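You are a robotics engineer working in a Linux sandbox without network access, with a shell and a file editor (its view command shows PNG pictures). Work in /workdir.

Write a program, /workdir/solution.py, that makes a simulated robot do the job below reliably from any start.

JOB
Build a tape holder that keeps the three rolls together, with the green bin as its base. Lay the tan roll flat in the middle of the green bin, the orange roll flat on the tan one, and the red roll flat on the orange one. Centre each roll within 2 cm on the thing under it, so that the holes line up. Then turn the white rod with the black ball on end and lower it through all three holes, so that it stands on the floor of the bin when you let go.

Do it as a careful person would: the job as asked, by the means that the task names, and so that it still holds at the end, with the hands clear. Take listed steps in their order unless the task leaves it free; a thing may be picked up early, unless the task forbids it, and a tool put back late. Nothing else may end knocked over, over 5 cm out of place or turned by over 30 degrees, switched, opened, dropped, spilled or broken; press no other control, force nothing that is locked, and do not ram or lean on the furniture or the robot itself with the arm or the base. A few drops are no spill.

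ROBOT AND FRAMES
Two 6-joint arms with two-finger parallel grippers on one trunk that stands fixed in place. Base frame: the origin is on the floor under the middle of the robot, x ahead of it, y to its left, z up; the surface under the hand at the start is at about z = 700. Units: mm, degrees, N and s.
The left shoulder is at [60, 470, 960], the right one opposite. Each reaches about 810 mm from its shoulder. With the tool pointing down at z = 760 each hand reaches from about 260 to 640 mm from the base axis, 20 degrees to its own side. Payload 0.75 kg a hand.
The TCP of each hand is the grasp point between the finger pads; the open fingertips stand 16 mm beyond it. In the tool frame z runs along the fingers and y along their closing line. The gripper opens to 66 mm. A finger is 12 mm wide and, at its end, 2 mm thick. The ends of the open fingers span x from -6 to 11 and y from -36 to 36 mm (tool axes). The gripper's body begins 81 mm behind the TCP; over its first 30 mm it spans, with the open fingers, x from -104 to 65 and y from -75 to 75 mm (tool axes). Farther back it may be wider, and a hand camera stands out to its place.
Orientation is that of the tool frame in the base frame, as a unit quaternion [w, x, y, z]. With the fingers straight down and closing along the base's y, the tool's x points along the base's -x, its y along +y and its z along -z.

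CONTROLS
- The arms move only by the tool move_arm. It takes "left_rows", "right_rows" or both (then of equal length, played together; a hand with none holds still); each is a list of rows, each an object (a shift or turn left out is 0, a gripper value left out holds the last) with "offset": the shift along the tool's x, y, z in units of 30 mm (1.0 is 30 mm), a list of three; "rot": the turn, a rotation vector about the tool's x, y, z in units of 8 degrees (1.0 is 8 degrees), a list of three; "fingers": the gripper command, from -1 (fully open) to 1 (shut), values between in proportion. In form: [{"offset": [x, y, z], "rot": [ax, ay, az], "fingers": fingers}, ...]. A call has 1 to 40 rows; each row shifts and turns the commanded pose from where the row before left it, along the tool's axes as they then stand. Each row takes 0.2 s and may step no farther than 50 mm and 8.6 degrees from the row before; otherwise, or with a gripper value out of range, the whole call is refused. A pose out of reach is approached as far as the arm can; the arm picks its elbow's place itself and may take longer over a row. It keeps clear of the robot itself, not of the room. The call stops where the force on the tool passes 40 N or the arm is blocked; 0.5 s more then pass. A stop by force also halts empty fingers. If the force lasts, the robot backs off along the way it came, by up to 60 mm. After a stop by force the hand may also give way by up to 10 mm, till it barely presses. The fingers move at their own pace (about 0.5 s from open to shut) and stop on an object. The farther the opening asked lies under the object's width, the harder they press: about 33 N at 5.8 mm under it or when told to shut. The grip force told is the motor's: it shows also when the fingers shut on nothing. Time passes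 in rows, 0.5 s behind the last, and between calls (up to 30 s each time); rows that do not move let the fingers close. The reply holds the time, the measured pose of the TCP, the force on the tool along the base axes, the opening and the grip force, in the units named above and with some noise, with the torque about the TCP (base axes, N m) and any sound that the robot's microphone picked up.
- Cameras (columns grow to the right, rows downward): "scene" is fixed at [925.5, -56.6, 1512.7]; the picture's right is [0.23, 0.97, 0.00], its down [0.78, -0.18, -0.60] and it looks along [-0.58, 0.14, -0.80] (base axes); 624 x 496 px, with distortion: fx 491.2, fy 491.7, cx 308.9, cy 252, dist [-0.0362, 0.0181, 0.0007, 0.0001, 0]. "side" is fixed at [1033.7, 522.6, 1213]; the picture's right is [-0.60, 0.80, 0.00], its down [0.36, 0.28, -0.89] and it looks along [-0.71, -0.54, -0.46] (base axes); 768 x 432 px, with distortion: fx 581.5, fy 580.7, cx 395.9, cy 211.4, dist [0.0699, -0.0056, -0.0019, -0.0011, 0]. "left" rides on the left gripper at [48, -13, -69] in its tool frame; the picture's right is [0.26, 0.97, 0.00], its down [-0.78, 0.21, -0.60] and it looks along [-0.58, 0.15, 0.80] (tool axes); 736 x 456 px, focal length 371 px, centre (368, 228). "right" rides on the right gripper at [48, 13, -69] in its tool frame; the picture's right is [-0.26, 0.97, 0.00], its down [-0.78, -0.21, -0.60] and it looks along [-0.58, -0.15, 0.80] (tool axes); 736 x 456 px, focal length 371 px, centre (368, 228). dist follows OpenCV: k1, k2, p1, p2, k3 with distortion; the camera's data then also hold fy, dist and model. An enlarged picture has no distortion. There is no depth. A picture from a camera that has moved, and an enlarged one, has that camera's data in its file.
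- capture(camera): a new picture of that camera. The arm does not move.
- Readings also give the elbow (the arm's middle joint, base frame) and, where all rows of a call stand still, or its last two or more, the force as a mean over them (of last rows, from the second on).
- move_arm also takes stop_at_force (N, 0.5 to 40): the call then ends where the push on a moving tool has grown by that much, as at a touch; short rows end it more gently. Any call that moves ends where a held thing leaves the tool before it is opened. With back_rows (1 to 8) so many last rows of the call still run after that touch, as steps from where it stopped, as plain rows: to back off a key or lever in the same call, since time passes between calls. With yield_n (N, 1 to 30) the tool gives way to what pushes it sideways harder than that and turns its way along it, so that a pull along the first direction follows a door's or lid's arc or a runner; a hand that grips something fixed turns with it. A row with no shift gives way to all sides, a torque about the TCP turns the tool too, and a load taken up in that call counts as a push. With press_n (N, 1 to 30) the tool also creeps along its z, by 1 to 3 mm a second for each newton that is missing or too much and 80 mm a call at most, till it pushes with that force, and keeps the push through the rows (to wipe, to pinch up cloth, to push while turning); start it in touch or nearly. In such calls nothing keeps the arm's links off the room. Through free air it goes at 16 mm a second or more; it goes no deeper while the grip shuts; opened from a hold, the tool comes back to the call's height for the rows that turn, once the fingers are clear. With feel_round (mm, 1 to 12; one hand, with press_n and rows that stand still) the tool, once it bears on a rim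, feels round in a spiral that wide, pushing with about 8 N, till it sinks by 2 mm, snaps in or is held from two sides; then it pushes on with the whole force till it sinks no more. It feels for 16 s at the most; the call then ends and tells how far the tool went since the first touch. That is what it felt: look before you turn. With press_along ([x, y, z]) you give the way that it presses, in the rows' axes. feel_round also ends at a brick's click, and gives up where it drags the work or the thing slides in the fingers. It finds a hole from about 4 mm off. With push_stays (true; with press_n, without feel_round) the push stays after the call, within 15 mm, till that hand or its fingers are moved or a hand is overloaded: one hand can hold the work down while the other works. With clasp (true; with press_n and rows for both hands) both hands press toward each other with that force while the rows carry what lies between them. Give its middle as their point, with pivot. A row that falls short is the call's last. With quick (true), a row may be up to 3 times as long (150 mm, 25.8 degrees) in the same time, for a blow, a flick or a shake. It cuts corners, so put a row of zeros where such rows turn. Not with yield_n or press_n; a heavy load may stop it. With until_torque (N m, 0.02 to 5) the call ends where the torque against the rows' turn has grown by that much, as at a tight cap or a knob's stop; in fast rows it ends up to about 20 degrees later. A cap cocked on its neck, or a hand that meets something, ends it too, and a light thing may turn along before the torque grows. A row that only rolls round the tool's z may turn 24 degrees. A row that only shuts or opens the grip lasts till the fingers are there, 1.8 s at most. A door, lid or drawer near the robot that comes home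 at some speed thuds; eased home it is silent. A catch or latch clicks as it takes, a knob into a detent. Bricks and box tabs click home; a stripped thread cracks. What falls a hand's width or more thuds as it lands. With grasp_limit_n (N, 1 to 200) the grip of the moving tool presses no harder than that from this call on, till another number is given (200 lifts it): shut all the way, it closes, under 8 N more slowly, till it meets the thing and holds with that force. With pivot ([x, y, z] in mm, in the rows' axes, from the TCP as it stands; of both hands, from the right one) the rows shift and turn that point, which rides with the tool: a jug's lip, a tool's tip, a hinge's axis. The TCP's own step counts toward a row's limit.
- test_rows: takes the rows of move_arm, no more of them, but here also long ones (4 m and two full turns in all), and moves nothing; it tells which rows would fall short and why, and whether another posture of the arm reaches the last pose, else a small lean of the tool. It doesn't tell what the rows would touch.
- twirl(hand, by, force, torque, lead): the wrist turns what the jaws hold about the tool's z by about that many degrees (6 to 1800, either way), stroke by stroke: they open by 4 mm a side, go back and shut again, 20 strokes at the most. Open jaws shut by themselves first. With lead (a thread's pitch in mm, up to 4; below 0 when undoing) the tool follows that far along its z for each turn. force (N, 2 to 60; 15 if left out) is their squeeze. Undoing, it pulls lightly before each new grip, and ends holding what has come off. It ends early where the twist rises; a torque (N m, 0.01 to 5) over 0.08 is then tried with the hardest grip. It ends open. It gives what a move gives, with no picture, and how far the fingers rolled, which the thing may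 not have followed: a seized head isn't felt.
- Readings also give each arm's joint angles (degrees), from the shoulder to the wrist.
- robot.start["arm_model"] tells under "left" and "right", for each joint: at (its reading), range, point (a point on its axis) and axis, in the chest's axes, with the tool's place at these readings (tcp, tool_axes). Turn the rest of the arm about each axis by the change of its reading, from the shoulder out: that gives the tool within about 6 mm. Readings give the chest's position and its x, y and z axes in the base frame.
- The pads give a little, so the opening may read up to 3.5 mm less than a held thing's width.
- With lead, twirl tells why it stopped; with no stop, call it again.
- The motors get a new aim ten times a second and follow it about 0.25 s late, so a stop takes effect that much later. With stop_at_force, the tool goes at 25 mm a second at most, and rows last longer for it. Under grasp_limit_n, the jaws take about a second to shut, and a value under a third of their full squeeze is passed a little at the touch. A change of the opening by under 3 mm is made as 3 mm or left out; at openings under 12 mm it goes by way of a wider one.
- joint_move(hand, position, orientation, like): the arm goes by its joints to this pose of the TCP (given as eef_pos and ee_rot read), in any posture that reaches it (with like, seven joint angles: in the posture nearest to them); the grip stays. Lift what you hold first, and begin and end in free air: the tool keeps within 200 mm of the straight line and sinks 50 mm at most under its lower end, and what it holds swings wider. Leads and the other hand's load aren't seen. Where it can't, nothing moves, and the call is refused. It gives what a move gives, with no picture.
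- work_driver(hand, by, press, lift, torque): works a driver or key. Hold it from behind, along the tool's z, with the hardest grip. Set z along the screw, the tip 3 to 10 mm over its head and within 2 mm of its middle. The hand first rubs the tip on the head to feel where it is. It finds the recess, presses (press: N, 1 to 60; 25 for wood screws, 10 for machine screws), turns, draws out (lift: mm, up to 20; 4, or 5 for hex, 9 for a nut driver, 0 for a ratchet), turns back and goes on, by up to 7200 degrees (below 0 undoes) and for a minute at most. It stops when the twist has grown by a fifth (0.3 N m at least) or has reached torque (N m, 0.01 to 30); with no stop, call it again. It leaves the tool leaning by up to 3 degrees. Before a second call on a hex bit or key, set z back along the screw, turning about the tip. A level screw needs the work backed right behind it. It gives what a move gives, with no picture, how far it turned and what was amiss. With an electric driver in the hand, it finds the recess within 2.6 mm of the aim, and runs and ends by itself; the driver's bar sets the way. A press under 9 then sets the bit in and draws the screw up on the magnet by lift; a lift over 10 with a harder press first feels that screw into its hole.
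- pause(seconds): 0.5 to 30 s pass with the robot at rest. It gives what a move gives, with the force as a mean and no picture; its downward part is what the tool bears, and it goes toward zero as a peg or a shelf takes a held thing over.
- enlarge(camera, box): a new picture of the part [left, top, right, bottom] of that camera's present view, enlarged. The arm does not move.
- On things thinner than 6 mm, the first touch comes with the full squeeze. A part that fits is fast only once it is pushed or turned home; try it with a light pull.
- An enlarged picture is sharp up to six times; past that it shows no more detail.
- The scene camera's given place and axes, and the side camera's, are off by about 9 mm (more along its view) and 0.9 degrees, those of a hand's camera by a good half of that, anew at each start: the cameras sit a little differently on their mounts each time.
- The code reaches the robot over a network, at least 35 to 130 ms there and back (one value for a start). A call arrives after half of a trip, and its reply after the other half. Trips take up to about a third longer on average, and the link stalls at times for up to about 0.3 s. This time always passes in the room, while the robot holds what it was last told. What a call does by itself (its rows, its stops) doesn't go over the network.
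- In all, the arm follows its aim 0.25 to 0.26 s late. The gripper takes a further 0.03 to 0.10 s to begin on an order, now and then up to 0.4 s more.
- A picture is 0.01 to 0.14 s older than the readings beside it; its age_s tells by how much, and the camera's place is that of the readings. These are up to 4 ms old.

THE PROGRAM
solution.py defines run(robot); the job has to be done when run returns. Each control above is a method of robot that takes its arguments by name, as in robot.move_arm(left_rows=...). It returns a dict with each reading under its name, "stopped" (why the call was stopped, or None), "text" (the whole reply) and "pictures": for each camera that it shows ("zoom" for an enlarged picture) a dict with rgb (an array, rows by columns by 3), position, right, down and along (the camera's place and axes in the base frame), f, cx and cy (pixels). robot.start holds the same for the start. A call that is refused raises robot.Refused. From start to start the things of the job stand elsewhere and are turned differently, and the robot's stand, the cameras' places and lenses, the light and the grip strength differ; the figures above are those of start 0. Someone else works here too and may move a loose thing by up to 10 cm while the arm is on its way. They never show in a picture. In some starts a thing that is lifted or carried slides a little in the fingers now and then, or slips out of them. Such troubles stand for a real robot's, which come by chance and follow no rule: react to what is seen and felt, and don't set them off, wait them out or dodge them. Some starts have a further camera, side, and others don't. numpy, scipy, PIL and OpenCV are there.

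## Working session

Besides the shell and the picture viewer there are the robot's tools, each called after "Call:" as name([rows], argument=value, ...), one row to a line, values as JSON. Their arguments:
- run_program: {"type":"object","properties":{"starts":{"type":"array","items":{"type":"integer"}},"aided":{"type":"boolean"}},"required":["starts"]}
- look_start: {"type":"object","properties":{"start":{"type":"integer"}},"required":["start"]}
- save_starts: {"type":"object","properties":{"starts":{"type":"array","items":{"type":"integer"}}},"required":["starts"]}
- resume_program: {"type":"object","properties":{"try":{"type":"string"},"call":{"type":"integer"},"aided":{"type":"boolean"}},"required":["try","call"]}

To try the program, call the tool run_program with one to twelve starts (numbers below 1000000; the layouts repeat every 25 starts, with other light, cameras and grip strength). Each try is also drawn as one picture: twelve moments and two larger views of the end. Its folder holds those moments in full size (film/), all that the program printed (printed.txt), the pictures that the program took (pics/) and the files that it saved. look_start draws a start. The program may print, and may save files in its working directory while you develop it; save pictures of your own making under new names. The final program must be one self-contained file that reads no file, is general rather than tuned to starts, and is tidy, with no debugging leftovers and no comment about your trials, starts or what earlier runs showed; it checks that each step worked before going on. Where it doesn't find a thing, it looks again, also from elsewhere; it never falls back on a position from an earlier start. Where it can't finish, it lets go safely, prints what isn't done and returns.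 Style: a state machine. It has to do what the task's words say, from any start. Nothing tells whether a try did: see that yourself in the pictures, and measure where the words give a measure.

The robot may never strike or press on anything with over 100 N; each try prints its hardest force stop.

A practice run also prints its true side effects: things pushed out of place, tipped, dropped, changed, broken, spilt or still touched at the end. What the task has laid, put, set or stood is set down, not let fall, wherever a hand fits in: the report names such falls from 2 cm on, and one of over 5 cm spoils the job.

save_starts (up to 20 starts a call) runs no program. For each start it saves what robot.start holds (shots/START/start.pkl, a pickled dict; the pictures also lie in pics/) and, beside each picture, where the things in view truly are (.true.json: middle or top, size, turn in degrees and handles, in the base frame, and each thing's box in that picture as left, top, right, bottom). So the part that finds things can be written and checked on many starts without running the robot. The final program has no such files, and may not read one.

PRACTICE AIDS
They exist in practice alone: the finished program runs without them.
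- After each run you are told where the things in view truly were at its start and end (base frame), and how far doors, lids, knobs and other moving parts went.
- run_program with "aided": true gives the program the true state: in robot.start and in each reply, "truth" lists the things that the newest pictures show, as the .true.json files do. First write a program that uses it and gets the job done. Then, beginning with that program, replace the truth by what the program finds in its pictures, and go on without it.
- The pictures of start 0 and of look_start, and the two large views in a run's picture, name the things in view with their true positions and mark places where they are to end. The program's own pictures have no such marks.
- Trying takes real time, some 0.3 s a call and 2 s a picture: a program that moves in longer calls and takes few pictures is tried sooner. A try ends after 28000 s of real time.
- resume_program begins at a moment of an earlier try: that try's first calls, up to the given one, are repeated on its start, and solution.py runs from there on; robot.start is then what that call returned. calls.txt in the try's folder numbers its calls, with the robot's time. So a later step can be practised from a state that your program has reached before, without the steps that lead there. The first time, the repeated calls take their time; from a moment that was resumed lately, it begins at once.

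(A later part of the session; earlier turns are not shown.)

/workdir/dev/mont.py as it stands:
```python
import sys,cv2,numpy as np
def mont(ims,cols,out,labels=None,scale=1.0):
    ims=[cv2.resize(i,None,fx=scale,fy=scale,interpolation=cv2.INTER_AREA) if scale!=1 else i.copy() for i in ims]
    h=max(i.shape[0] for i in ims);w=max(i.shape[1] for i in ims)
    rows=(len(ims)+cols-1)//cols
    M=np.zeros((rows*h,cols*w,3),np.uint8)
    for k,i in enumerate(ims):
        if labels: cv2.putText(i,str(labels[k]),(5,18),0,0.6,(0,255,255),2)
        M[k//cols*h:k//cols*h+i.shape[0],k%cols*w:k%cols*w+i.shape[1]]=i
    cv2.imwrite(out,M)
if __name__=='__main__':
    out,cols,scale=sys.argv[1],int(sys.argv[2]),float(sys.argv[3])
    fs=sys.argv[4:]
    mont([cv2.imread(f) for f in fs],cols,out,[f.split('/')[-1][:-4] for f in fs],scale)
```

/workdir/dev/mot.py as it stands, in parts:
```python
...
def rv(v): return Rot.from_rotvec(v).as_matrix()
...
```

Call:
run_program(starts=[0], aided=true)

```text
start 0: the program ran to its end; ended at 64 s after 77 calls; force stops 0; side effects: none; picture: runs/004_start0/film.png
truly, at the start (base frame, mm): tape roll middle [399.0, 306.0, 724.0], turned 146.0 degrees; first green parts bin top [425.0, 69.0, 706.0], turned 160.0 degrees; marking tape roll middle [349.0, -123.0, 725.0], turned 112.0 degrees; warning tape roll middle [617.0, -86.0, 724.0], turned 74.0 degrees; downrod middle [574.0, 274.0, 721.0], turned -132.0 degrees; parts bin middle [425.0, 69.0, 730.0], turned 160.0 degrees
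truly, at the end (base frame, mm): tape roll middle [399.0, 306.0, 724.0], turned 146.0 degrees; first green parts bin top [425.0, 69.0, 706.0], turned 160.0 degrees; marking tape roll middle [349.0, -123.0, 725.0], turned 112.0 degrees; warning tape roll middle [617.0, -86.0, 724.0], turned 74.0 degrees; downrod middle [574.0, 274.0, 721.0], turned -132.0 degrees; parts bin middle [425.0, 69.0, 730.0], turned 160.0 degrees; tape measure middle [750.0, -77.0, 733.0], turned -90.0 degrees
one
small left t 48.4 cmd [425.  69. 880.] err [ 0.2  3.9 -9.5] [-19.9 -20.3   0. ] F [10.0, -8.9, -0.1] w 65.9 0.1 None
small left t 49.2 cmd [425.  71. 880.] err [ -0.9   2.8 -11.1] [-19.8 -20.1   0.1] F [9.2, -10.8, -2.0] w 65.9 0.0 None
small left t 49.9 cmd [425.  73. 880.] err [ -2.5   2.8 -14.1] [-19.6 -20.   -0.1] F [9.9, -12.4, -3.3] w 65.9 0.2 None
small left t 50.7 cmd [425.  75. 880.] err [ -1.4   1.5 -14.3] [-19.7 -20.    0. ] F [9.7, -12.2, -2.1] w 65.9 0.1 None
small left t 51.4 cmd [425.  77. 880.] err [ -1.9   1.2 -16.2] [-19.5 -19.9   0. ] F [11.6, -12.9, -3.3] w 65.9 0.0 None
small left t 52.1 cmd [425.  79. 880.] err [ -1.8   1.5 -17.6] [-19.5 -19.9  -0.1] F [10.9, -13.2, -3.6] w 65.9 0.0 None
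small left t 52.9 cmd [425.  77. 880.] err [ -1.9   3.7 -17.5] [-19.5 -19.9  -0.1] F [7.0, -7.6, -4.6] w 65.9 0.1 None
small left t 53.6 cmd [425.  75. 880.] err [ -2.    5.5 -17.2] [-19.6 -19.9   0.1] F [1.6, -0.8, -5.9] w 65.9 0.1 None
small left t 54.4 cmd [425.  73. 880.] err [ -1.3   5.4 -14.6] [-19.8 -20.    0. ] F [-2.2, 4.1, -5.7] w 65.9 0.0 None
small left t 55.1 cmd [425.  71. 880.] err [ -1.9   5.3 -12.9] [-19.8 -20.    0. ] F [-2.4, 4.0, -6.6] w 65.9 0.0 None
small left t 55.9 cmd [425.  69. 880.] err [ -2.3   5.4 -11.2] [-19.8 -20.3   0. ] F [-3.6, 5.4, -5.2] w 65.9 0.0 None
small left t 56.6 cmd [425.  69. 882.] err [ -2.3   5.5 -12.9] [-19.8 -20.1   0.1] F [1.0, -0.2, -5.0] w 65.9 0.0 None
small left t 57.4 cmd [425.  69. 884.] err [ -2.8   6.  -15.1] [-19.6 -20.    0.1] F [-0.6, -0.1, -6.4] w 65.9 0.1 None
small left t 58.1 cmd [425.  69. 886.] err [ -2.9   6.  -16.6] [-19.6 -20.    0.1] F [6.6, -6.9, -6.1] w 65.9 0.1 None
small left t 58.9 cmd [425.  69. 888.] err [ -3.    5.8 -16.7] [-19.7 -20.1   0. ] F [8.2, -9.2, -5.8] w 65.9 0.1 None
small left t 59.6 cmd [425.  69. 890.] err [ -3.3   6.  -16.2] [-19.8 -20.1   0. ] F [10.0, -10.2, -6.0] w 65.9 0.1 None
small left t 60.3 cmd [425.  69. 888.] err [ -3.2   6.1 -13.5] [-19.8 -20.1   0. ] F [5.2, -4.3, -5.5] w 65.9 0.0 None
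small left t 61.1 cmd [425.  69. 886.] err [ -3.3   6.1 -11.3] [-19.8 -20.1   0. ] F [2.7, -2.8, -3.6] w 65.9 0.0 None
small left t 62.0 cmd [425.  69. 884.] err [-3.3  5.9 -9.1] [-19.8 -20.3   0. ] F [0.1, 0.7, -2.5] w 65.9 0.2 None
small left t 62.7 cmd [425.  69. 882.] err [-3.   5.3 -6.7] [-19.9 -20.3   0. ] F [-1.8, 2.8, -0.7] w 65.9 0.1 None
small left t 63.5 cmd [425.  69. 880.] err [-2.4  4.7 -4. ] [-20.1 -20.4   0. ] F [-6.3, 8.3, 0.2] w 65.9 0.0 None
```

```bash
cd /workdir && grep -v '^{' runs/004_start0/printed.txt | head -22 | cut -c1-200; python3 -c "
import pickle
L=pickle.load(open('runs/004_start0/log.pkl','rb'))
for e in L:
    if e['tag']=='go': print(e['r']['left_joint angles'], e['r']['text'].split('\n')[-3][:100], e['r']['text'][:50].replace('\n','|'))
"; ls runs/004_start0/pics/*left.png | wc -l;  python3 dev/mont.py dev/a.png 4 0.65 $(ls runs/004_start0/pics/*left.png | head -16)
```

```text
go right t 4.1 cmd [ 300. -400.  950.] err [ 1.3  3.2 -1.3] [0.5 0.3 0. ] F [11.6, 3.9, -0.6] w 65.9 0.1 None
go left t 6.5 cmd [425.  69. 930.] err [-0.3  2.1  2. ] [-0.1 -0.2  0. ] F [-15.2, 18.2, -4.1] w 65.9 0.1 None
go left t 7.6 cmd [425.  69. 880.] err [ 2.  -1.   4.1] [-0.3 -0.3  0. ] F [3.6, -3.8, 5.2] w 65.9 0.0 None
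go left t 8.6 cmd [425.  69. 830.] err [ 1.7 -1.1  5.4] [-0.3 -0.5  0. ] F [2.4, -2.7, 5.3] w 65.9 0.1 None
go left t 11.1 cmd [425.  69. 880.] err [ -1.6   4.  -21.3] [1.8 1.4 0.6] F [-0.2, 1.2, -8.4] w 65.9 0.0 None
go left t 13.3 cmd [425.  69. 880.] err [ -1.2   2.9 -16.7] [1.7 1.1 0.6] F [-2.8, 3.1, -6.8] w 65.9 0.0 None
go left t 15.5 cmd [425.  69. 880.] err [ -1.    2.8 -15.3] [1.7 1.  0.5] F [-4.9, 4.0, -7.4] w 65.9 0.1 None
go left t 22.1 cmd [425.  69. 880.] err [ -0.4   1.4 -13.1] [ 1.2  0.9 -0.4] F [2.9, -2.9, -3.6] w 65.9 0.0 None
go left t 24.3 cmd [425.  69. 880.] err [ -0.6   1.1 -12.6] [ 1.1  0.9 -0.3] F [6.0, -6.1, -2.7] w 65.9 0.0 None
go left t 29.4 cmd [425.  69. 880.] err [ -0.2   1.3 -14.1] [1.5 0.9 0.2] F [11.6, -14.9, -3.4] w 65.9 0.1 None
go left t 31.6 cmd [425.  69. 880.] err [ 0.1 -0.6  1.5] [-6.6 -7.4 -0.2] F [-7.8, 8.5, 1.9] w 65.9 0.0 None
go left t 32.5 cmd [425.  69. 880.] err [ 0.  -0.5  1.5] [-20.8 -21.6  -0.3] F [-3.9, 4.1, 1.2] w 65.9 0.0 None
go left t 35.1 cmd [425.  69. 880.] err [ -2.5   1.9 -14.7] [-19.9 -19.9  -0.3] F [13.7, -11.0, -4.7] w 65.9 0.1 None
go left t 37.5 cmd [425.  69. 880.] err [ -1.8   5.3 -13.3] [-19.6 -20.   -0.1] F [-2.6, 5.3, -6.6] w 65.9 0.1 None
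grip 0.0 24.4 None
grip 32.9 0.0 None
grip 65.9 0.0 None
small left t 41.6 cmd [427.  69. 880.] err [ -3.2   4.3 -11.5] [-19.7 -20.1   0. ] F [-3.5, 4.3, -4.7] w 65.9 0.2 None
small left t 42.3 cmd [429.  69. 880.] err [-3.3  3.4 -9.1] [-19.8 -20.3   0. ] F [-5.0, 4.6, -5.7] w 65.9 0.0 None
small left t 43.0 cmd [431.  69. 880.] err [-3.9  3.9 -8.1] [-19.9 -20.3  -0.1] F [-3.2, 3.6, -5.3] w 65.9 0.1 None
small left t 43.8 cmd [433.  69. 880.] err [-4.7  4.3 -7. ] [-19.9 -20.3  -0.1] F [-5.7, 5.2, -4.4] w 65.9 0.1 None
small left t 44.5 cmd [435.  69. 880.] err [-4.5  3.7 -4.6] [-20.1 -20.4  -0.1] F [-6.9, 6.3, -4.5] w 65.9 0.0 None
[29.5, 9.3, 0.0, 96.0, 0.0, 75.5, 29.3] right joints allow a turn about the tool's z of: [160.0, -190.0] time: 4.1|left_eef_pos: [403.2, 275.7, 967.7]|left
[47.6, 40.6, 0.0, 52.8, 0.0, 86.5, 47.6] left joints allow a turn about the tool's z of: [220.0, -120.0] time: 6.5|left_eef_pos: [424.7, 71.1, 932.0]|left_
[47.6, 43.0, 0.0, 57.6, 0.0, 79.0, 47.6] left joints allow a turn about the tool's z of: [220.0, -120.0] time: 7.6|left_eef_pos: [427.0, 68.0, 884.1]|left_
[47.6, 45.8, 0.0, 61.9, 0.0, 71.8, 47.6] left joints allow a turn about the tool's z of: [220.0, -120.0] time: 8.6|left_eef_pos: [426.7, 67.9, 835.4]|left_
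[47.6, 45.1, 0.0, 58.6, -0.2, 78.5, 3.2] left joints allow a turn about the tool's z of: [170.0, -170.0] time: 11.1|left_eef_pos: [423.4, 73.0, 858.7]|left
[47.7, 44.8, 0.0, 58.2, -0.4, 78.9, -41.6] left joints allow a turn about the tool's z of: [130.0, -210.0] time: 13.3|left_eef_pos: [423.8, 71.9, 863.3]|left
[47.7, 44.8, 0.0, 58.1, -0.4, 79.0, -86.8] left joints allow a turn about the tool's z of: [80.0, -260.0] time: 15.5|left_eef_pos: [424.0, 71.8, 864.7]|left
[47.7, 44.6, 0.0, 57.9, -0.2, 78.9, 92.2] left joints allow a turn about the tool's z of: [260.0, -80.0] time: 22.1|left_eef_pos: [424.6, 70.4, 866.9]|left
[47.7, 44.6, 0.0, 57.9, -0.1, 78.9, 137.3] left joints allow a turn about the tool's z of: [310.0, -30.0] time: 24.3|left_eef_pos: [424.4, 70.1, 867.4]|left
[48.2, 29.3, 0.0, 89.2, -2.7, 38.3, 5.0] left joints allow a turn about the tool's z of: [180.0, -170.0] time: 29.4|left_eef_pos: [424.8, 70.3, 865.9]|left
[47.7, 65.7, 0.0, 15.7, 0.1, 113.7, 2.6] left joints allow a turn about the tool's z of: [170.0, -170.0] time: 31.6|left_eef_pos: [425.1, 68.4, 881.5]|left
[47.7, 65.7, 0.0, 15.7, 0.1, 113.7, 2.6] left joints allow a turn about the tool's z of: [170.0, -170.0] time: 32.5|left_eef_pos: [425.0, 68.5, 881.5]|left
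[39.6, 29.5, 0.0, 93.0, 38.3, 38.1, -37.4] left joints allow a turn about the tool's z of: [130.0, -210.0] time: 35.1|left_eef_pos: [422.5, 70.9, 865.3]|left
[48.1, 26.8, 0.0, 94.9, -3.3, 30.5, 50.4] left joints allow a turn about the tool's z of: [220.0, -120.0] time: 37.5|left_eef_pos: [423.2, 74.3, 866.7]|left
19
```

View /workdir/dev/a.png

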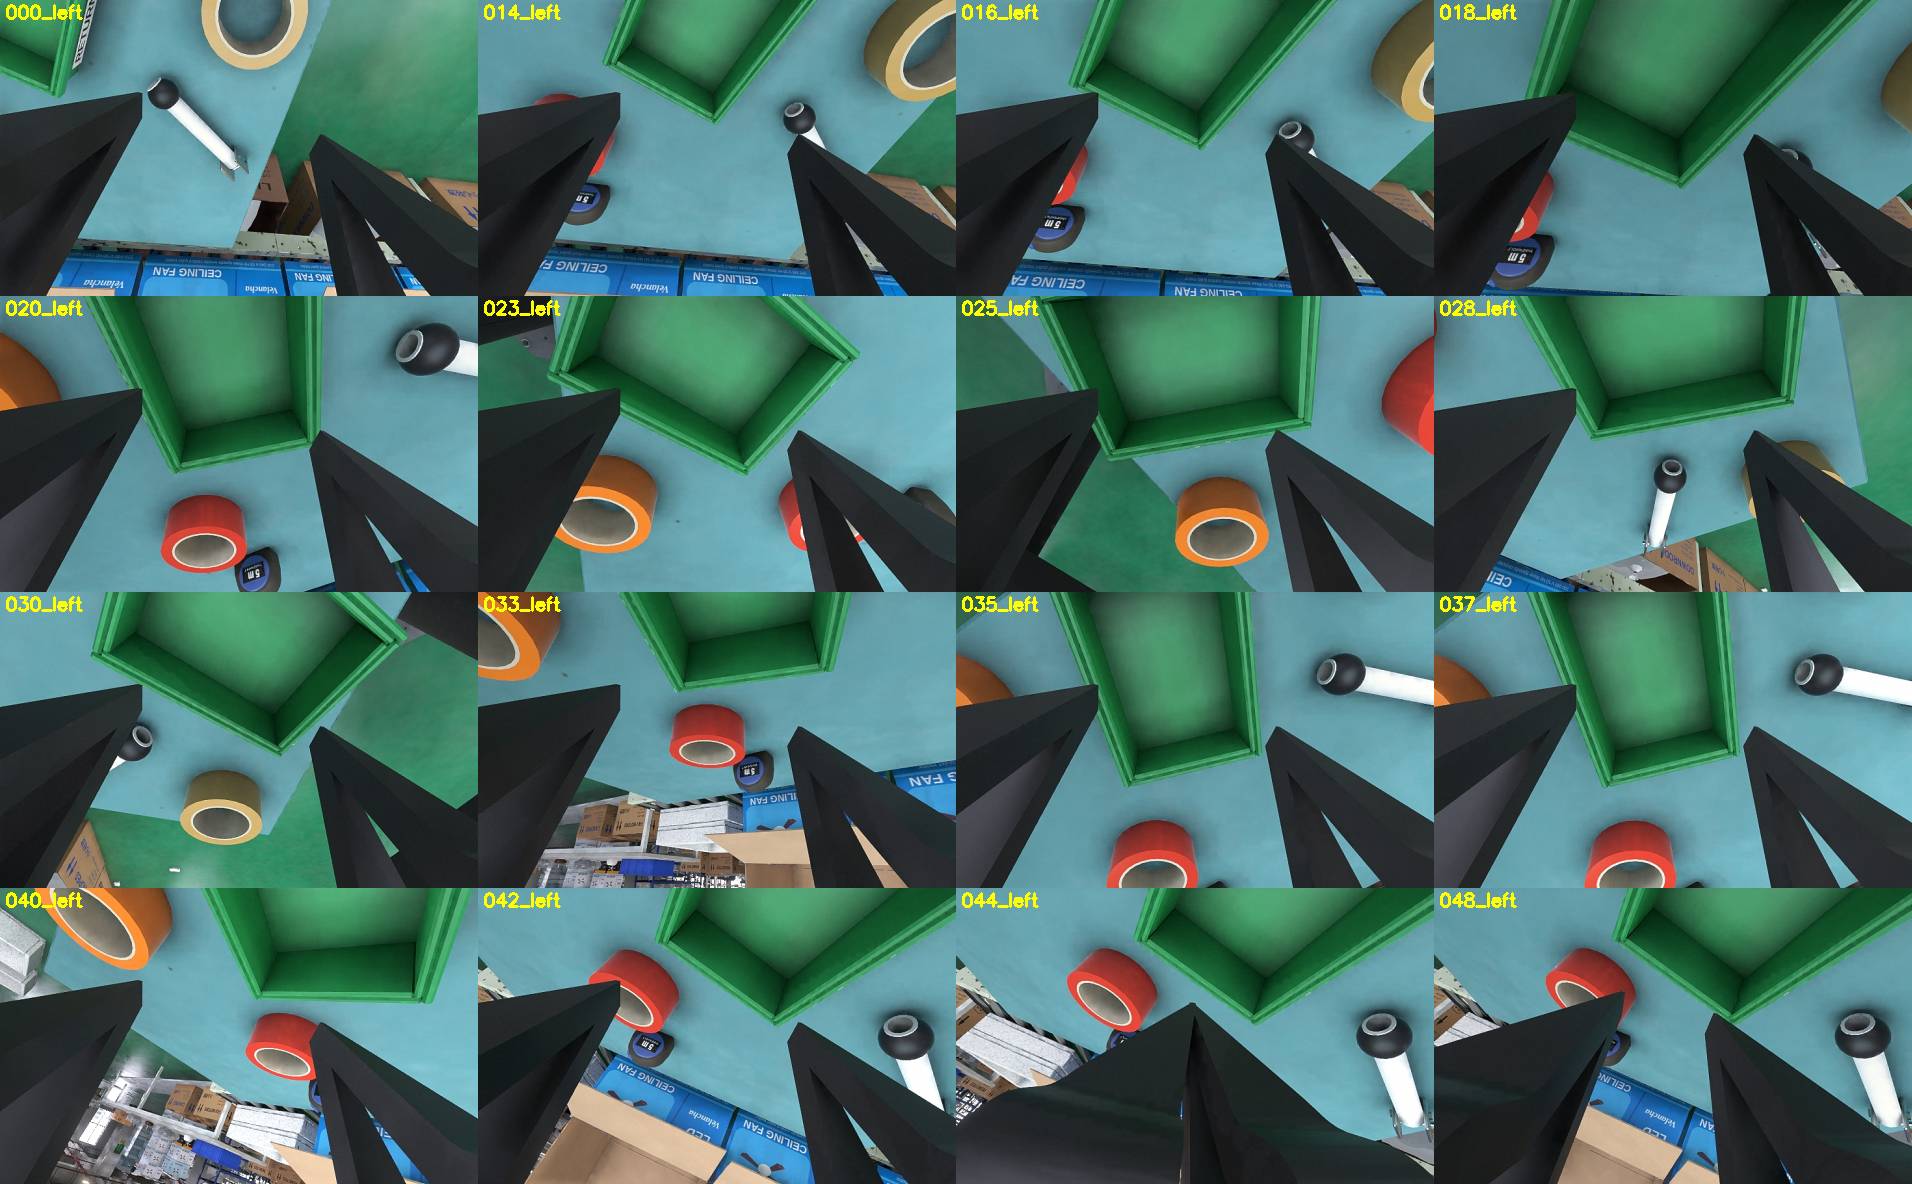

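```bash
cd /workdir && ls runs/004_start0/pics/*zoom.png; python3 dev/mont.py dev/a.png 2 1 runs/004_start0/pics/04[56]_zoom.png
cat > dev/kin0.py <<'E'
import pickle,numpy as np,sys
sys.path.insert(0,'dev')
from mot import *
L=pickle.load(open('runs/004_start0/log.pkl','rb'))
m=L[0]['r']['arm_model']
for h in('left','right'):
    a=m[h]
    P=np.array(a['point']);A=np.array(a['axis']);at=np.array(a['at']);tcp=np.array(a['tcp']);T=np.array(a['tool_axes']).T
    # undo to zero
    R=np.eye(3);t=np.zeros(3)
    P0=[];A0=[]
    for j in range(7):
        P0.append(R@P[j]+t);A0.append(R@A[j])
        if j==2: continue
        Rj=rv(A[j]/np.linalg.norm(A[j])*np.radians(-at[j]))
        t=R@(P[j]-Rj@P[j])+t;R=R@Rj
    print(h);print(np.round(P0,1));print(np.round(A0,3));print(R@tcp+t);print((R@T).round(3))
E
python3 dev/kin0.py
```

```text
runs/004_start0/pics/001_zoom.png
runs/004_start0/pics/002_zoom.png
runs/004_start0/pics/003_zoom.png
runs/004_start0/pics/004_zoom.png
runs/004_start0/pics/005_zoom.png
runs/004_start0/pics/006_zoom.png
runs/004_start0/pics/007_zoom.png
runs/004_start0/pics/008_zoom.png
runs/004_start0/pics/009_zoom.png
runs/004_start0/pics/010_zoom.png
runs/004_start0/pics/045_zoom.png
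runs/004_start0/pics/046_zoom.png
left
[[ 60.  470.  -48.1]
 [ 60.  470.    0. ]
 [ 60.  470.    0. ]
 [119.6 470.  300. ]
 [119.5 470.1 499.9]
 [119.5 470.  600. ]
 [119.5 470.1 704.8]]
[[ 0.  0. -1.]
 [ 0.  1.  0.]
 [ 0.  0.  0.]
 [ 0.  1.  0.]
 [-0. -0. -1.]
 [ 0.  1.  0.]
 [ 0. -0. -1.]]
[119.46817884 469.99354385 799.77531345]
[[ 1.     0.001 -0.001]
 [-0.001  1.     0.   ]
 [ 0.001  0.     1.   ]]
right
[[  60.  -470.   -48. ]
 [  60.  -470.     0. ]
 [  60.  -470.     0. ]
 [ 119.5 -470.   300. ]
 [ 119.6 -470.   500.1]
 [ 119.6 -470.   600.1]
 [ 119.6 -470.1  704.8]]
[[ 0.  0.  1.]
 [ 0.  1.  0.]
 [ 0.  0.  0.]
 [ 0.  1.  0.]
 [ 0. -0.  1.]
 [-0.  1.  0.]
 [ 0. -0.  1.]]
[ 119.62913186 -470.05449861  799.8309662 ]
[[ 1.    -0.001 -0.001]
 [ 0.001  1.    -0.   ]
 [ 0.001  0.     1.   ]]
```

View /workdir/dev/a.png

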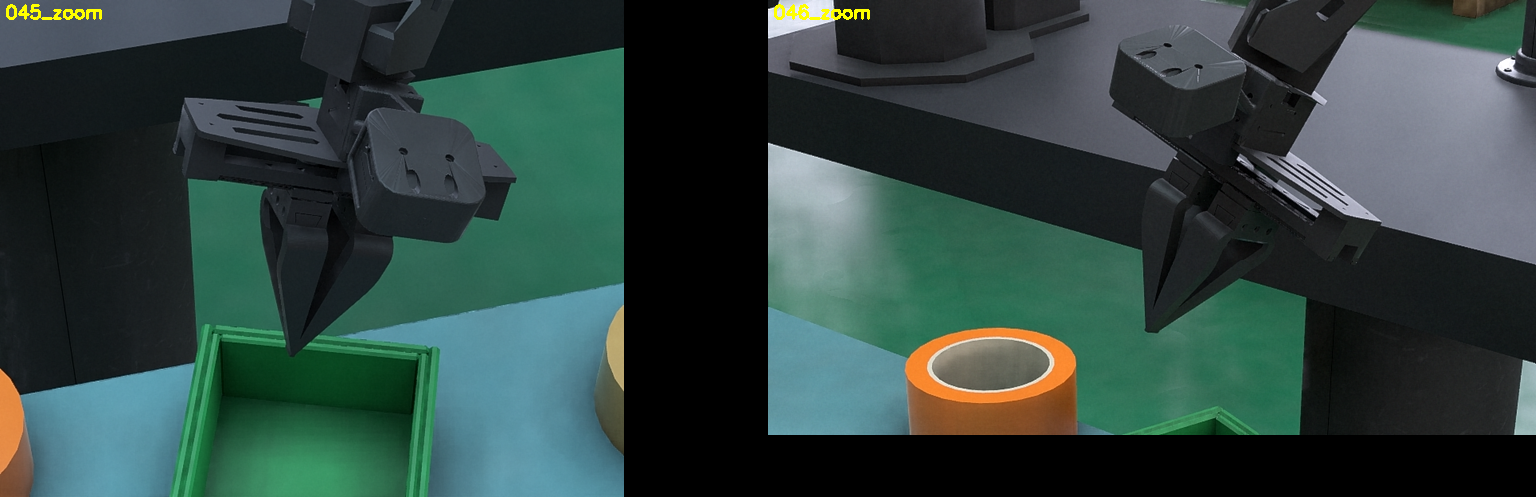

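```bash
cd /workdir && python3 - <<'E'
import cv2,numpy as np
a=cv2.imread('runs/004_start0/pics/023_left.png'); b=cv2.imread('runs/004_start0/pics/001_zoom.png'); c=cv2.imread('runs/004_start0/pics/006_zoom.png')
A=cv2.resize(a[0:300,80:620],None,fx=3,fy=3,interpolation=cv2.INTER_CUBIC)
h,w=b.shape[:2]
B=cv2.resize(b[290:460,140:470],None,fx=4.9,fy=4.9,interpolation=cv2.INTER_CUBIC)
M=np.zeros((A.shape[0]+B.shape[0],1620,3),np.uint8);M[:A.shape[0],:A.shape[1]]=A;M[A.shape[0]:,:B.shape[1]]=B
cv2.imwrite('dev/a.png',M)
E
```

```text
(no output)
```

View /workdir/dev/a.png

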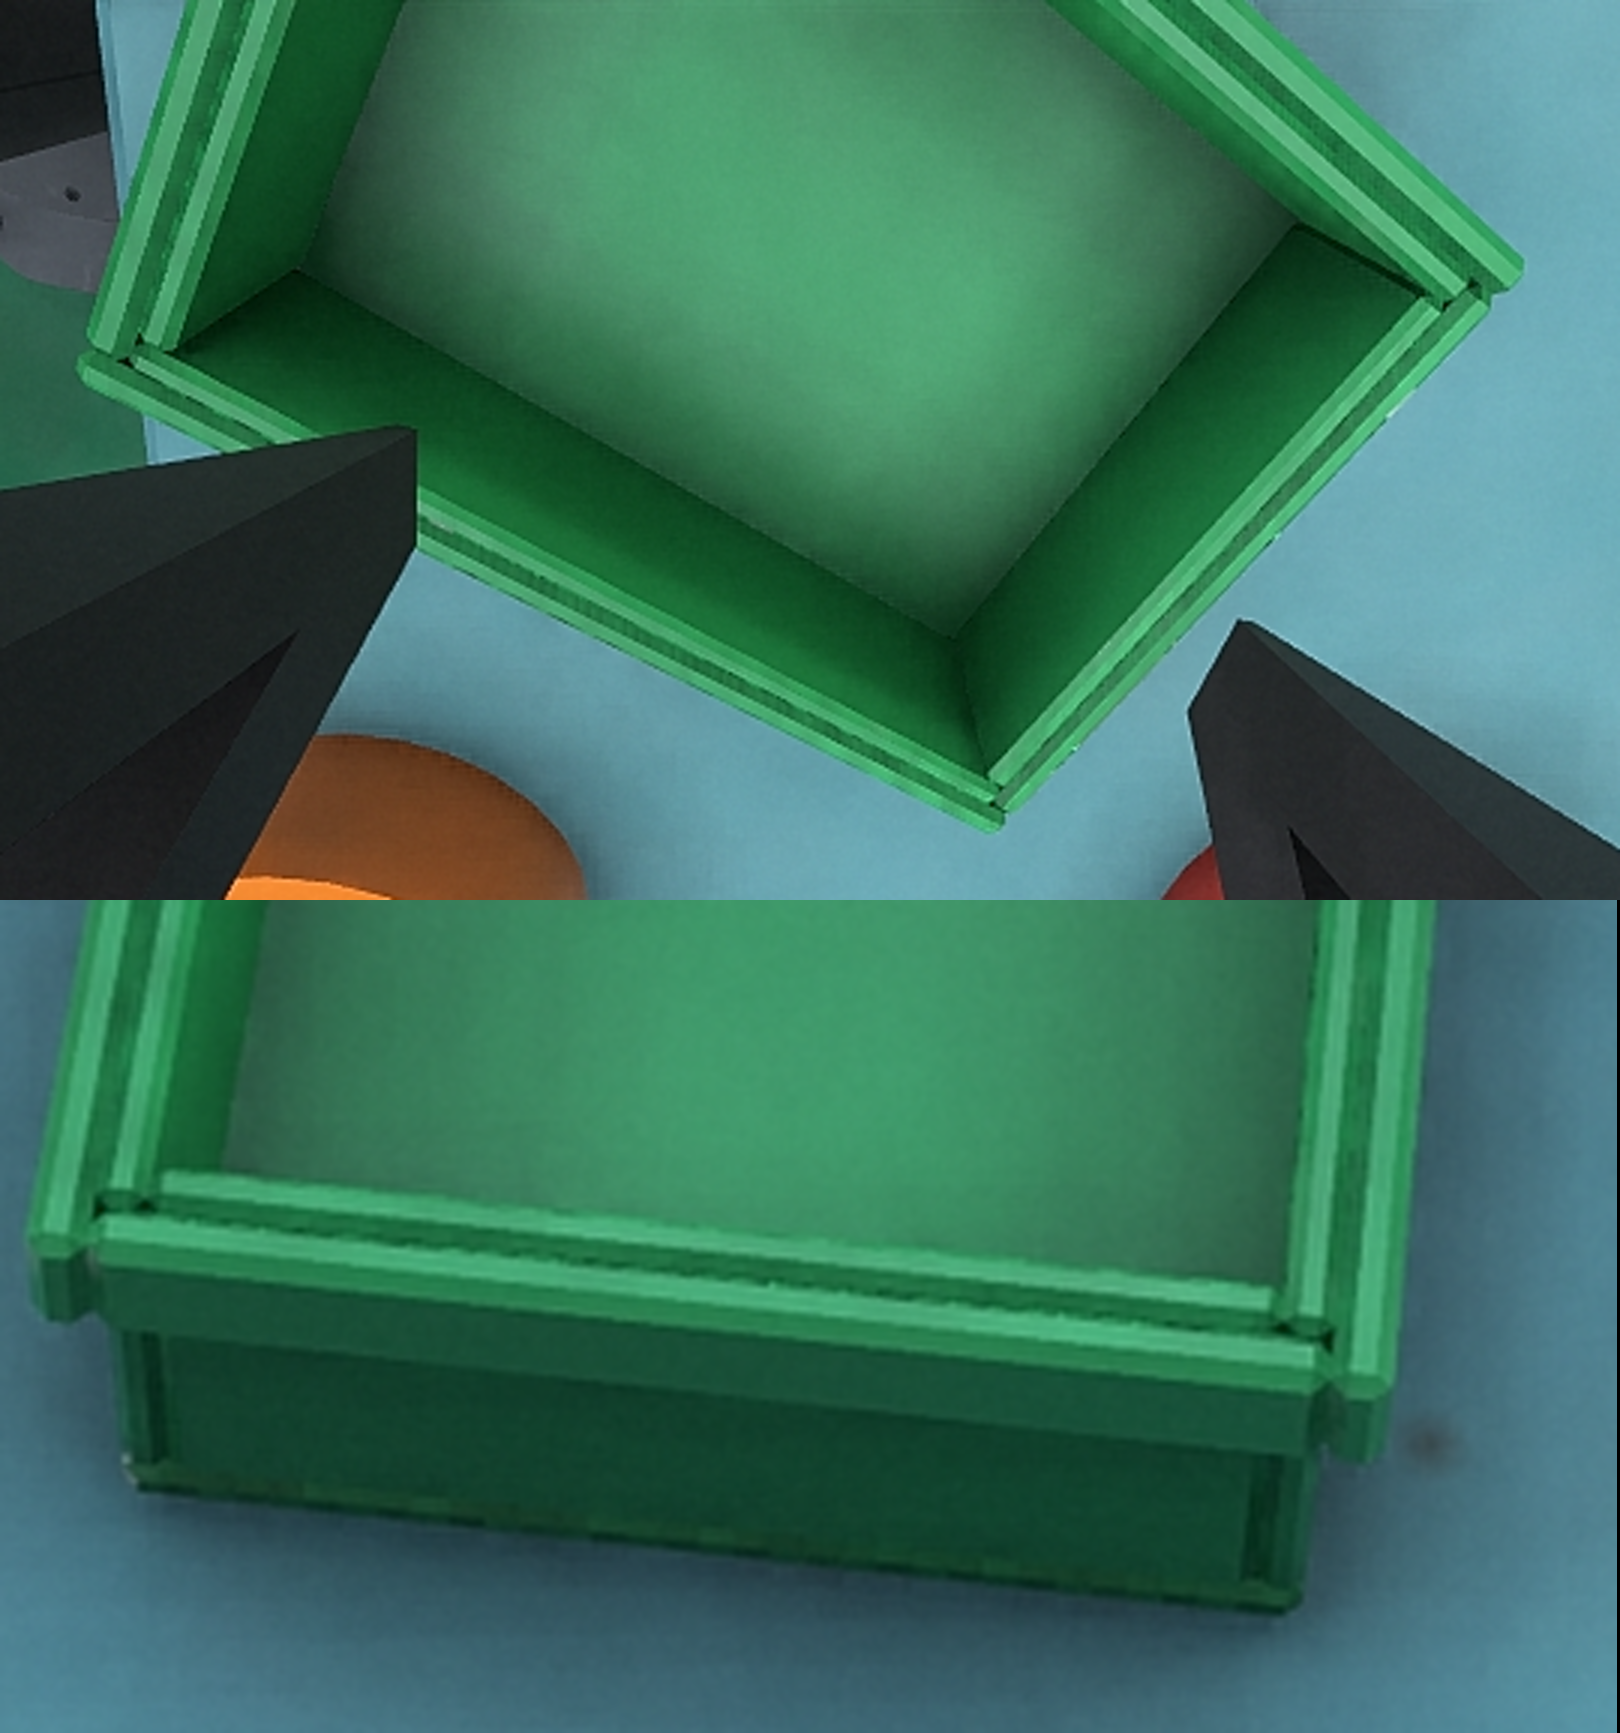

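```bash
mkdir -p /workdir/src && cd /workdir && cat > src/a_geometry.py <<'E'
import itertools

import cv2
import numpy as np
from scipy.spatial.transform import Rotation

TABLE_Z = 700.0
UP = np.array([0.0, 0.0, 1.0])
HANDS = ("left", "right")


# ---------------------------------------------------------------- geometry
# A pose is a 4 x 4 matrix. Lengths are in mm, angles in degrees.

def unit(v):
    v = np.asarray(v, float)
    return v / (np.linalg.norm(v, axis=-1, keepdims=True) + 1e-12)


def heading(angle):
    return np.array([np.cos(np.radians(angle)), np.sin(np.radians(angle)), 0.0])


def bearing(v):
    return np.degrees(np.arctan2(v[1], v[0]))


def wrap(angle, period=360.0):
    return (angle + period / 2) % period - period / 2


def angle_between(a, b):
    return np.degrees(np.arccos(np.clip(unit(a) @ unit(b), -1, 1)))


def turn(vector):
    """The rotation matrix of a rotation vector."""
    return cv2.Rodrigues(np.radians(np.asarray(vector, float)))[0]


def turn_vector(matrix):
    return Rotation.from_matrix(matrix).as_rotvec(degrees=True)


def turn_onto(a, b):
    """The smallest rotation that takes direction a to direction b."""
    return turn(unit(np.cross(a, b)) * angle_between(a, b))


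def pose(position=(0, 0, 0), axes=None):
    result = np.eye(4)
    result[:3, 3] = position
    if axes is not None:
        result[:3, :3] = axes
    return result


def inverse(frame):
    return pose(-frame[:3, :3].T @ frame[:3, 3], frame[:3, :3].T)


def to_world(frame, points):
    return np.asarray(points, float) @ frame[:3, :3].T + frame[:3, 3]


def to_local(frame, points):
    return (np.asarray(points, float) - frame[:3, 3]) @ frame[:3, :3]


def moved(frame, shift=(0, 0, 0), rotation=(0, 0, 0)):
    """The pose shifted, and turned about its own origin, along the world's axes."""
    return pose(frame[:3, 3] + shift, turn(rotation) @ frame[:3, :3])


def difference(a, b):
    """The shift and the rotation vector that lead from pose b to pose a."""
    return np.r_[a[:3, 3] - b[:3, 3], turn_vector(a[:3, :3] @ b[:3, :3].T)]


def blend(a, b, share):
    step = difference(b, a) * share
    return moved(a, step[:3], step[3:])


def ramp(x, low, high):
    return np.clip((x - low) / (high - low), 0.0, 1.0)

E
cat > dev/colstat.py <<'E'
import pickle,json,glob,numpy as np,cv2,sys
exec(open('src/a_geometry.py').read())
def proj(p,X):
    d=np.asarray(X,float)-p['position'];z=d@p['along'];x=d@p['right']/z;y=d@p['down']/z
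    if 'dist' in p:
        k=p['dist'];r=x*x+y*y;s=1+k[0]*r+k[1]*r*r;x=x*s;y=y*s
    return np.stack([p['cx']+p['f']*x,p['cy']+p['f']*y],-1)
out={}
for i in range(33):
    s=pickle.load(open(f'shots/{i}/start.pkl','rb'))
    for c in('scene','side'):
        p=s['pictures'][c];T=json.load(open(f'shots/{i}/pics/000_{c}.true.json'))['things']
        hsv=cv2.cvtColor(cv2.GaussianBlur(p['rgb'],(0,0),1).astype(np.float32)/255,cv2.COLOR_RGB2HSV)
        line=f'{i:2d} {c:5s}'
        for n,lo,hi in(('tape roll',28,70),('marking tape roll',10,40),('warning tape roll',-30,18),('parts bin',100,170)):
            t=[t for t in T if t['name']==n]
            if not t: line+=' |'+' '*30;continue
            l,tp,r,b=t[0]['box'];q=hsv[max(tp,0):b,max(l,0):r].reshape(-1,3).copy();q[:,0]=np.where(q[:,0]>300,q[:,0]-360,q[:,0])
            q=q[(q[:,0]>lo)&(q[:,0]<hi)&(q[:,1]>0.25)&(q[:,2]>.15)]
            if len(q)<20: line+=' |'+' '*30;continue
            P=np.percentile(q,[15,50,85],axis=0)
            line+=' | h%3d %3d %3d s%2d %2d v%2d %3d'%(P[0,0],P[1,0],P[2,0],P[0,1]*100,P[2,1]*100,P[0,2]*100,P[2,2]*100)
        q=hsv.reshape(-1,3);tb=q[(q[:,0]>175)&(q[:,0]<215)&(q[:,1]>.15)&(q[:,2]>.4)];fl=q[(q[:,0]>120)&(q[:,0]<175)&(q[:,1]>.3)]
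        m=np.median(tb,0);m2=np.median(fl,0)
        print(line,'| tab %d %d %d fl %d %d %d'%(m[0],m[1]*100,m[2]*100,m2[0],m2[1]*100,m2[2]*100))
E
python3 dev/colstat.py | awk 'NR%1==0' | head -66
```

```text
 0 scene | h 44  47  55 s29 37 v31  69 | h 23  24  26 s45 68 v41  83 | h -5  -1   0 s34 48 v45  85 | h145 148 152 s56 76 v26  55 | tab 193 44 67 fl 159 56 47
 0 side  | h 39  40  46 s37 49 v40  80 | h 23  25  27 s53 76 v48  89 | h  1   3   4 s48 72 v47  91 | h140 143 153 s56 81 v28  54 | tab 190 40 71 fl 155 46 44
 1 scene | h 38  39  45 s32 50 v38  76 | h 23  24  27 s42 74 v41  89 | h  2   3   5 s44 71 v45  88 | h139 143 153 s55 78 v28  52 | tab 188 38 64 fl 153 57 45
 1 side  | h 50  57  59 s32 39 v29  59 | h 24  26  28 s58 74 v36  73 | h  0   3   6 s52 72 v36  76 | h143 149 154 s59 84 v22  48 | tab 194 44 68 fl 157 55 47
 2 scene | h 45  48  53 s30 42 v39  67 | h 21  23  24 s36 61 v51  89 | h -7  -3  -1 s32 47 v67  85 | h147 148 153 s58 78 v31  54 | tab 193 45 68 fl 160 55 44
 2 side  | h 47  49  52 s29 45 v33  49 | h 25  28  32 s37 78 v45  73 | h  0   1   2 s44 64 v36  59 | h142 146 151 s56 83 v26  47 | tab 197 30 69 fl 164 52 47
 3 scene | h 41  43  46 s32 46 v52  88 | h 23  24  26 s40 74 v57  94 | h -1   0   3 s41 67 v53  93 | h142 146 150 s57 78 v34  64 | tab 192 40 78 fl 158 58 57
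 3 side  | h 39  41  44 s36 51 v52  87 | h 22  24  29 s51 76 v67  97 | h  3   4   5 s52 69 v61  98 | h140 142 150 s52 76 v38  63 | tab 187 34 79 fl 151 56 58
 4 scene | h 37  39  45 s32 42 v44  87 | h 21  22  24 s41 71 v56  99 | h -1   0   1 s40 56 v53  98 | h143 146 149 s48 74 v34  63 | tab 192 38 74 fl 156 53 52
 4 side  | h 41  42  44 s34 49 v45  78 | h 24  26  29 s43 77 v53  84 | h  1   3   3 s42 69 v46  78 | h141 145 153 s59 79 v30  53 | tab 192 43 72 fl 158 53 47
 5 scene | h 39  40  43 s34 49 v45  80 | h 22  23  28 s42 72 v47  88 | h  0   2   4 s43 68 v47  86 | h142 146 151 s61 81 v29  62 | tab 194 42 75 fl 157 57 47
 5 side  | h 43  48  52 s32 43 v41  78 | h 21  23  28 s52 69 v50  96 | h -1   1   4 s49 66 v44  96 | h141 147 155 s55 77 v32  55 | tab 195 40 84 fl 153 54 63
 6 scene | h 45  49  51 s29 40 v45  83 | h 25  26  29 s37 70 v52  90 | h -1   0   1 s38 59 v44  88 | h144 147 151 s58 79 v35  61 | tab 192 42 80 fl 159 60 53
 6 side  | h 46  49  52 s32 41 v53  87 | h 25  27  31 s50 71 v65  97 | h  0   2   4 s47 67 v61  97 | h145 148 155 s64 78 v44  66 | tab 192 43 87 fl 156 58 56
 7 scene | h 39  41  45 s31 55 v39  77 | h 23  24  26 s42 74 v45  90 | h  1   2   4 s41 68 v43  92 | h140 143 154 s56 79 v29  54 | tab 189 38 70 fl 154 54 44
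 7 side  | h 38  40  48 s34 53 v48  78 | h 23  24  26 s52 76 v62  98 | h  2   4   6 s49 70 v53  96 | h139 141 148 s55 76 v33  54 | tab 187 36 67 fl 147 51 46
 8 scene | h 44  47  53 s33 45 v46  82 | h 21  26  28 s39 67 v58  98 | h -2   0   2 s40 57 v57  97 | h145 147 156 s58 78 v37  63 | tab 191 43 79 fl 158 57 52
 8 side  | h 40  41  45 s31 54 v46  83 | h 23  24  27 s35 77 v54  87 | h  2   4   6 s39 71 v48  78 | h137 141 154 s54 77 v33  54 | tab 190 40 74 fl 156 53 49
 9 scene | h 44  48  52 s34 46 v40  81 | h 23  27  29 s44 70 v55  98 | h  0   2   4 s40 59 v48  99 | h142 144 154 s61 80 v33  63 | tab 190 40 81 fl 153 60 56
 9 side  | h 46  48  54 s31 45 v42  73 | h 23  25  31 s41 72 v56  89 | h  2   3   6 s40 66 v47  88 | h140 145 153 s57 83 v33  61 | tab 189 41 78 fl 152 56 55
10 scene | h 44  46  54 s33 44 v29  66 | h 24  26  30 s53 75 v34  73 | h  1   3   6 s48 71 v34  69 | h142 146 149 s62 83 v24  53 | tab 191 45 64 fl 156 59 42
10 side  | h 44  49  57 s33 46 v35  78 | h 24  27  28 s56 79 v53  97 | h  1   4   6 s50 73 v46  89 | h143 147 151 s58 79 v27  60 | tab 192 45 77 fl 150 50 34
11 scene | h 36  39  47 s31 52 v29  74 | h 21  22  24 s35 62 v48  99 | h  1   3   5 s38 59 v42  96 | h137 139 149 s51 76 v25  54 | tab 185 31 65 fl 148 56 48
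11 side  | h 39  40  46 s36 49 v36  78 | h 21  22  27 s44 75 v45  87 | h  1   3   5 s45 72 v39  85 | h139 144 153 s60 82 v23  54 | tab 190 39 69 fl 152 54 42
12 scene | h 39  41  45 s28 42 v40  75 | h 21  22  24 s40 72 v41  86 | h -5  -1   0 s39 65 v41  81 | h145 149 165 s49 78 v28  53 | tab 196 44 70 fl 162 61 43
12 side  | h 45  53  55 s30 35 v41  78 | h 24  27  28 s55 75 v58  98 | h -3   0   0 s43 61 v47  95 | h147 152 160 s63 81 v35  59 | tab 197 46 83 fl 161 60 55
13 scene | h 38  42  47 s33 44 v41  90 | h 21  25  28 s41 68 v55  98 | h -4  -2   0 s37 55 v49  99 | h143 147 152 s52 79 v30  67 | tab 196 39 85 fl 158 59 58
13 side  | h 39  46  50 s32 46 v43  85 | h 21  23  28 s48 72 v60  99 | h  0   2   4 s46 69 v49  92 | h142 145 150 s58 78 v32  63 | tab 193 37 79 fl 153 55 54
14 scene | h 41  45  50 s31 42 v41  82 | h 21  22  23 s39 63 v53  98 | h -3   0   2 s36 56 v52  94 | h144 146 156 s54 77 v34  61 | tab 192 40 76 fl 157 59 50
14 side  | h 42  45  48 s37 46 v37  73 | h 24  26  28 s41 74 v45  80 | h  0   2   3 s42 67 v39  75 | h141 146 148 s58 84 v28  50 | tab 193 43 70 fl 159 55 47
15 scene | h 39  40  44 s30 43 v43  82 | h 22  23  26 s39 71 v47  95 | h  0   1   3 s37 62 v44  92 | h141 144 147 s51 78 v32  62 | tab 190 39 73 fl 155 54 47
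15 side  | h 45  50  53 s36 46 v39  75 | h 25  27  29 s57 75 v51  90 | h  2   3   5 s49 73 v45  85 | h142 144 149 s60 79 v30  57 | tab 188 42 68 fl 149 59 46
16 scene | h 42  44  56 s28 37 v35  80 | h 23  24  26 s42 70 v42  89 | h  0   1   2 s40 62 v41  85 | h142 146 152 s54 82 v25  58 | tab 192 41 70 fl 157 63 45
16 side  | h 41  42  47 s35 47 v36  74 | h 22  23  25 s40 74 v43  72 | h  0   1   4 s43 67 v38  69 | h141 146 151 s56 83 v24  45 | tab 193 43 68 fl 157 63 48
17 scene | h 41  44  53 s30 38 v31  73 | h 23  25  26 s45 70 v38  84 | h -1   0   1 s37 54 v41  88 | h142 145 153 s53 77 v25  55 | tab 191 40 67 fl 155 58 44
17 side  | h 41  44  46 s38 49 v42  71 | h 25  27  30 s44 76 v40  78 | h  2   3   5 s44 70 v43  75 | h141 144 148 s61 84 v25  50 | tab 190 43 68 fl 153 56 36
18 scene | h 43  49  53 s33 42 v40  81 | h 23  25  26 s44 71 v54  92 | h -1   0   1 s42 61 v49  92 | h144 148 153 s60 80 v32  60 | tab 192 42 80 fl 157 56 56
18 side  | h 46  48  55 s33 44 v45  85 | h 24  26  29 s46 72 v53  85 | h  0   2   3 s45 64 v48  88 | h143 147 153 s59 80 v34  58 | tab 193 43 84 fl 161 51 56
19 scene | h 44  48  56 s27 35 v37  79 | h 22  24  25 s37 59 v48  92 | h -8  -4   0 s34 52 v53  90 | h146 150 158 s57 81 v31  61 | tab 196 44 81 fl 160 61 54
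19 side  | h 42  49  58 s30 44 v48  85 | h 22  23  29 s56 73 v61  94 | h  0   1   4 s53 67 v56  96 | h142 145 154 s54 80 v36  65 | tab 195 41 87 fl 157 55 64
20 scene | h 43  52  56 s35 48 v30  74 | h 23  26  27 s52 76 v39  86 | h  2   4   6 s45 71 v33  84 | h139 143 150 s58 83 v22  55 | tab 186 37 66 fl 150 55 49
20 side  | h 41  44  56 s35 51 v32  77 | h 23  25  30 s51 78 v37  81 | h  3   4   6 s48 73 v38  83 | h138 140 148 s57 83 v25  56 | tab 185 37 67 fl 149 56 44
21 scene | h 50  55  63 s27 34 v42  82 | h 24  27  29 s42 63 v60  97 | h-10  -3   0 s38 55 v55  92 | h150 153 163 s63 80 v40  66 | tab 199 51 90 fl 160 62 54
21 side  | h 39  41  46 s30 51 v45  84 | h 22  24  26 s34 71 v51  94 | h  0   2   3 s39 69 v50  86 | h139 144 157 s58 78 v29  58 | tab 193 40 77 fl 158 56 53
22 scene | h 41  48  54 s30 48 v52  99 | h 24  29  36 s48 72 v57  97 | h  2   3   7 s47 68 v58  95 | h140 143 153 s58 77 v39  78 | tab 189 38 94 fl 153 55 63
22 side  | h 37  40  45 s35 49 v40  83 | h 22  23  27 s38 74 v45  87 | h  2   3   5 s46 71 v50  92 | h137 140 148 s43 78 v28  56 | tab 191 32 74 fl 150 47 48
23 scene | h 39  40  44 s33 48 v49  86 | h 24  27  29 s47 76 v49  96 | h  1   3   5 s44 71 v50  93 | h140 145 156 s60 77 v30  63 | tab 191 40 76 fl 155 58 49
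23 side  | h 41  49  54 s34 46 v32  74 | h 20  23  25 s54 73 v43  91 | h  0   2   4 s48 69 v36  87 | h142 145 154 s59 82 v24  54 | tab 192 41 68 fl 153 58 50
24 scene | h 43  44  49 s31 47 v39  74 | h 24  26  28 s42 76 v46  87 | h  1   3   4 s41 69 v41  80 | h141 144 151 s57 80 v29  55 | tab 190 41 69 fl 155 58 46
24 side  | h 40  43  49 s30 53 v40  76 | h 23  24  26 s53 76 v48  92 | h  4   5   6 s55 73 v43  85 | h138 140 144 s51 78 v26  51 | tab 184 36 62 fl 142 47 46
25 scene | h 38  39  43 s36 52 v41  72 | h 23  23  25 s48 75 v47  83 | h  0   2   3 s44 71 v45  83 | h139 143 149 s57 79 v28  52 | tab 191 39 64 fl 156 60 43
25 side  | h 49  55  59 s33 42 v49  77 | h 26  27  29 s46 75 v54  96 | h  1   3   5 s51 64 v50  90 | h142 147 151 s58 79 v36  56 | tab 191 44 76 fl 152 56 53
26 scene | h 41  46  51 s33 47 v32  74 | h 22  23  24 s45 69 v42  90 | h  0   2   6 s37 57 v43  91 | h141 143 151 s55 82 v25  53 | tab 190 38 69 fl 153 56 49
26 side  | h 36  38  45 s35 54 v30  67 | h 22  24  27 s48 79 v30  77 | h  2   4   7 s54 76 v37  83 | h137 140 148 s52 83 v20  41 | tab 188 34 58 fl 149 55 43
27 scene | h 46  49  55 s25 36 v27  61 | h 24  25  26 s43 72 v36  70 | h -3   0   1 s39 62 v32  65 | h146 151 158 s56 75 v22  47 | tab 195 47 61 fl 161 62 39
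27 side  | h 42  46  52 s32 46 v37  69 | h 22  24  25 s58 79 v49  83 | h  0   2   4 s53 73 v46  77 | h143 146 149 s59 83 v23  45 | tab 193 45 63 fl 156 52 40
28 scene | h 44  49  54 s31 42 v40  78 | h 24  25  27 s41 64 v56  91 | h -1   1   3 s39 59 v50  86 | h144 145 153 s58 80 v35  58 | tab 191 42 73 fl 156 55 52
28 side  | h 39  39  41 s42 57 v45  77 | h 24  26  34 s31 81 v57  84 | h  3   4   6 s49 75 v46  70 | h136 138 140 s55 73 v31  48 | tab 187 37 67 fl 154 51 45
29 scene | h 42  45  47 s34 42 v41  92 | h 22  24  28 s47 70 v52  97 | h -1   0   2 s43 63 v49  97 | h142 147 154 s52 78 v33  70 | tab 194 40 86 fl 157 58 60
29 side  | h 37  39  41 s38 52 v47  90 | h 22  25  29 s34 76 v54  92 | h  2   4   5 s45 70 v49  86 | h137 140 148 s51 76 v30  60 | tab 188 35 77 fl 147 49 50
30 scene | h 41  45  51 s31 43 v38  80 | h 21  22  23 s32 52 v59  98 | h -2   0   2 s32 47 v79  98 | h143 145 151 s53 70 v34  63 | tab 190 39 74 fl 153 58 52
30 side  | h 39  42  51 s38 56 v39  77 | h 22  23  28 s36 76 v41  81 | h  2   4   5 s46 72 v41  80 | h138 142 149 s54 81 v27  54 | tab 188 38 69 fl 151 50 45
31 scene | h 38  39  41 s36 49 v50  85 | h 23  24  27 s47 74 v52  92 | h  0   2   3 s43 69 v51  91 | h141 145 156 s62 77 v34  58 | tab 193 41 76 fl 157 56 47
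31 side  | h 41  46  51 s33 47 v41  73 | h 22  23  25 s56 76 v50  92 | h  0   2   4 s50 68 v45  89 | h142 145 152 s54 79 v28  52 | tab 193 39 72 fl 152 53 49
32 scene | h 40  41  45 s32 62 v37  70 | h 21  24  27 s39 76 v37  83 | h  0   2   4 s40 69 v36  78 | h137 143 146 s56 81 v22  50 | tab 190 40 62 fl 157 52 43
32 side  | h 41  43  47 s40 62 v40  72 | h 24  25  29 s43 77 v47  78 | h  2   4   5 s43 69 v41  80 | h136 141 151 s51 79 v27  51 | tab 188 37 69 fl 154 54 48
```

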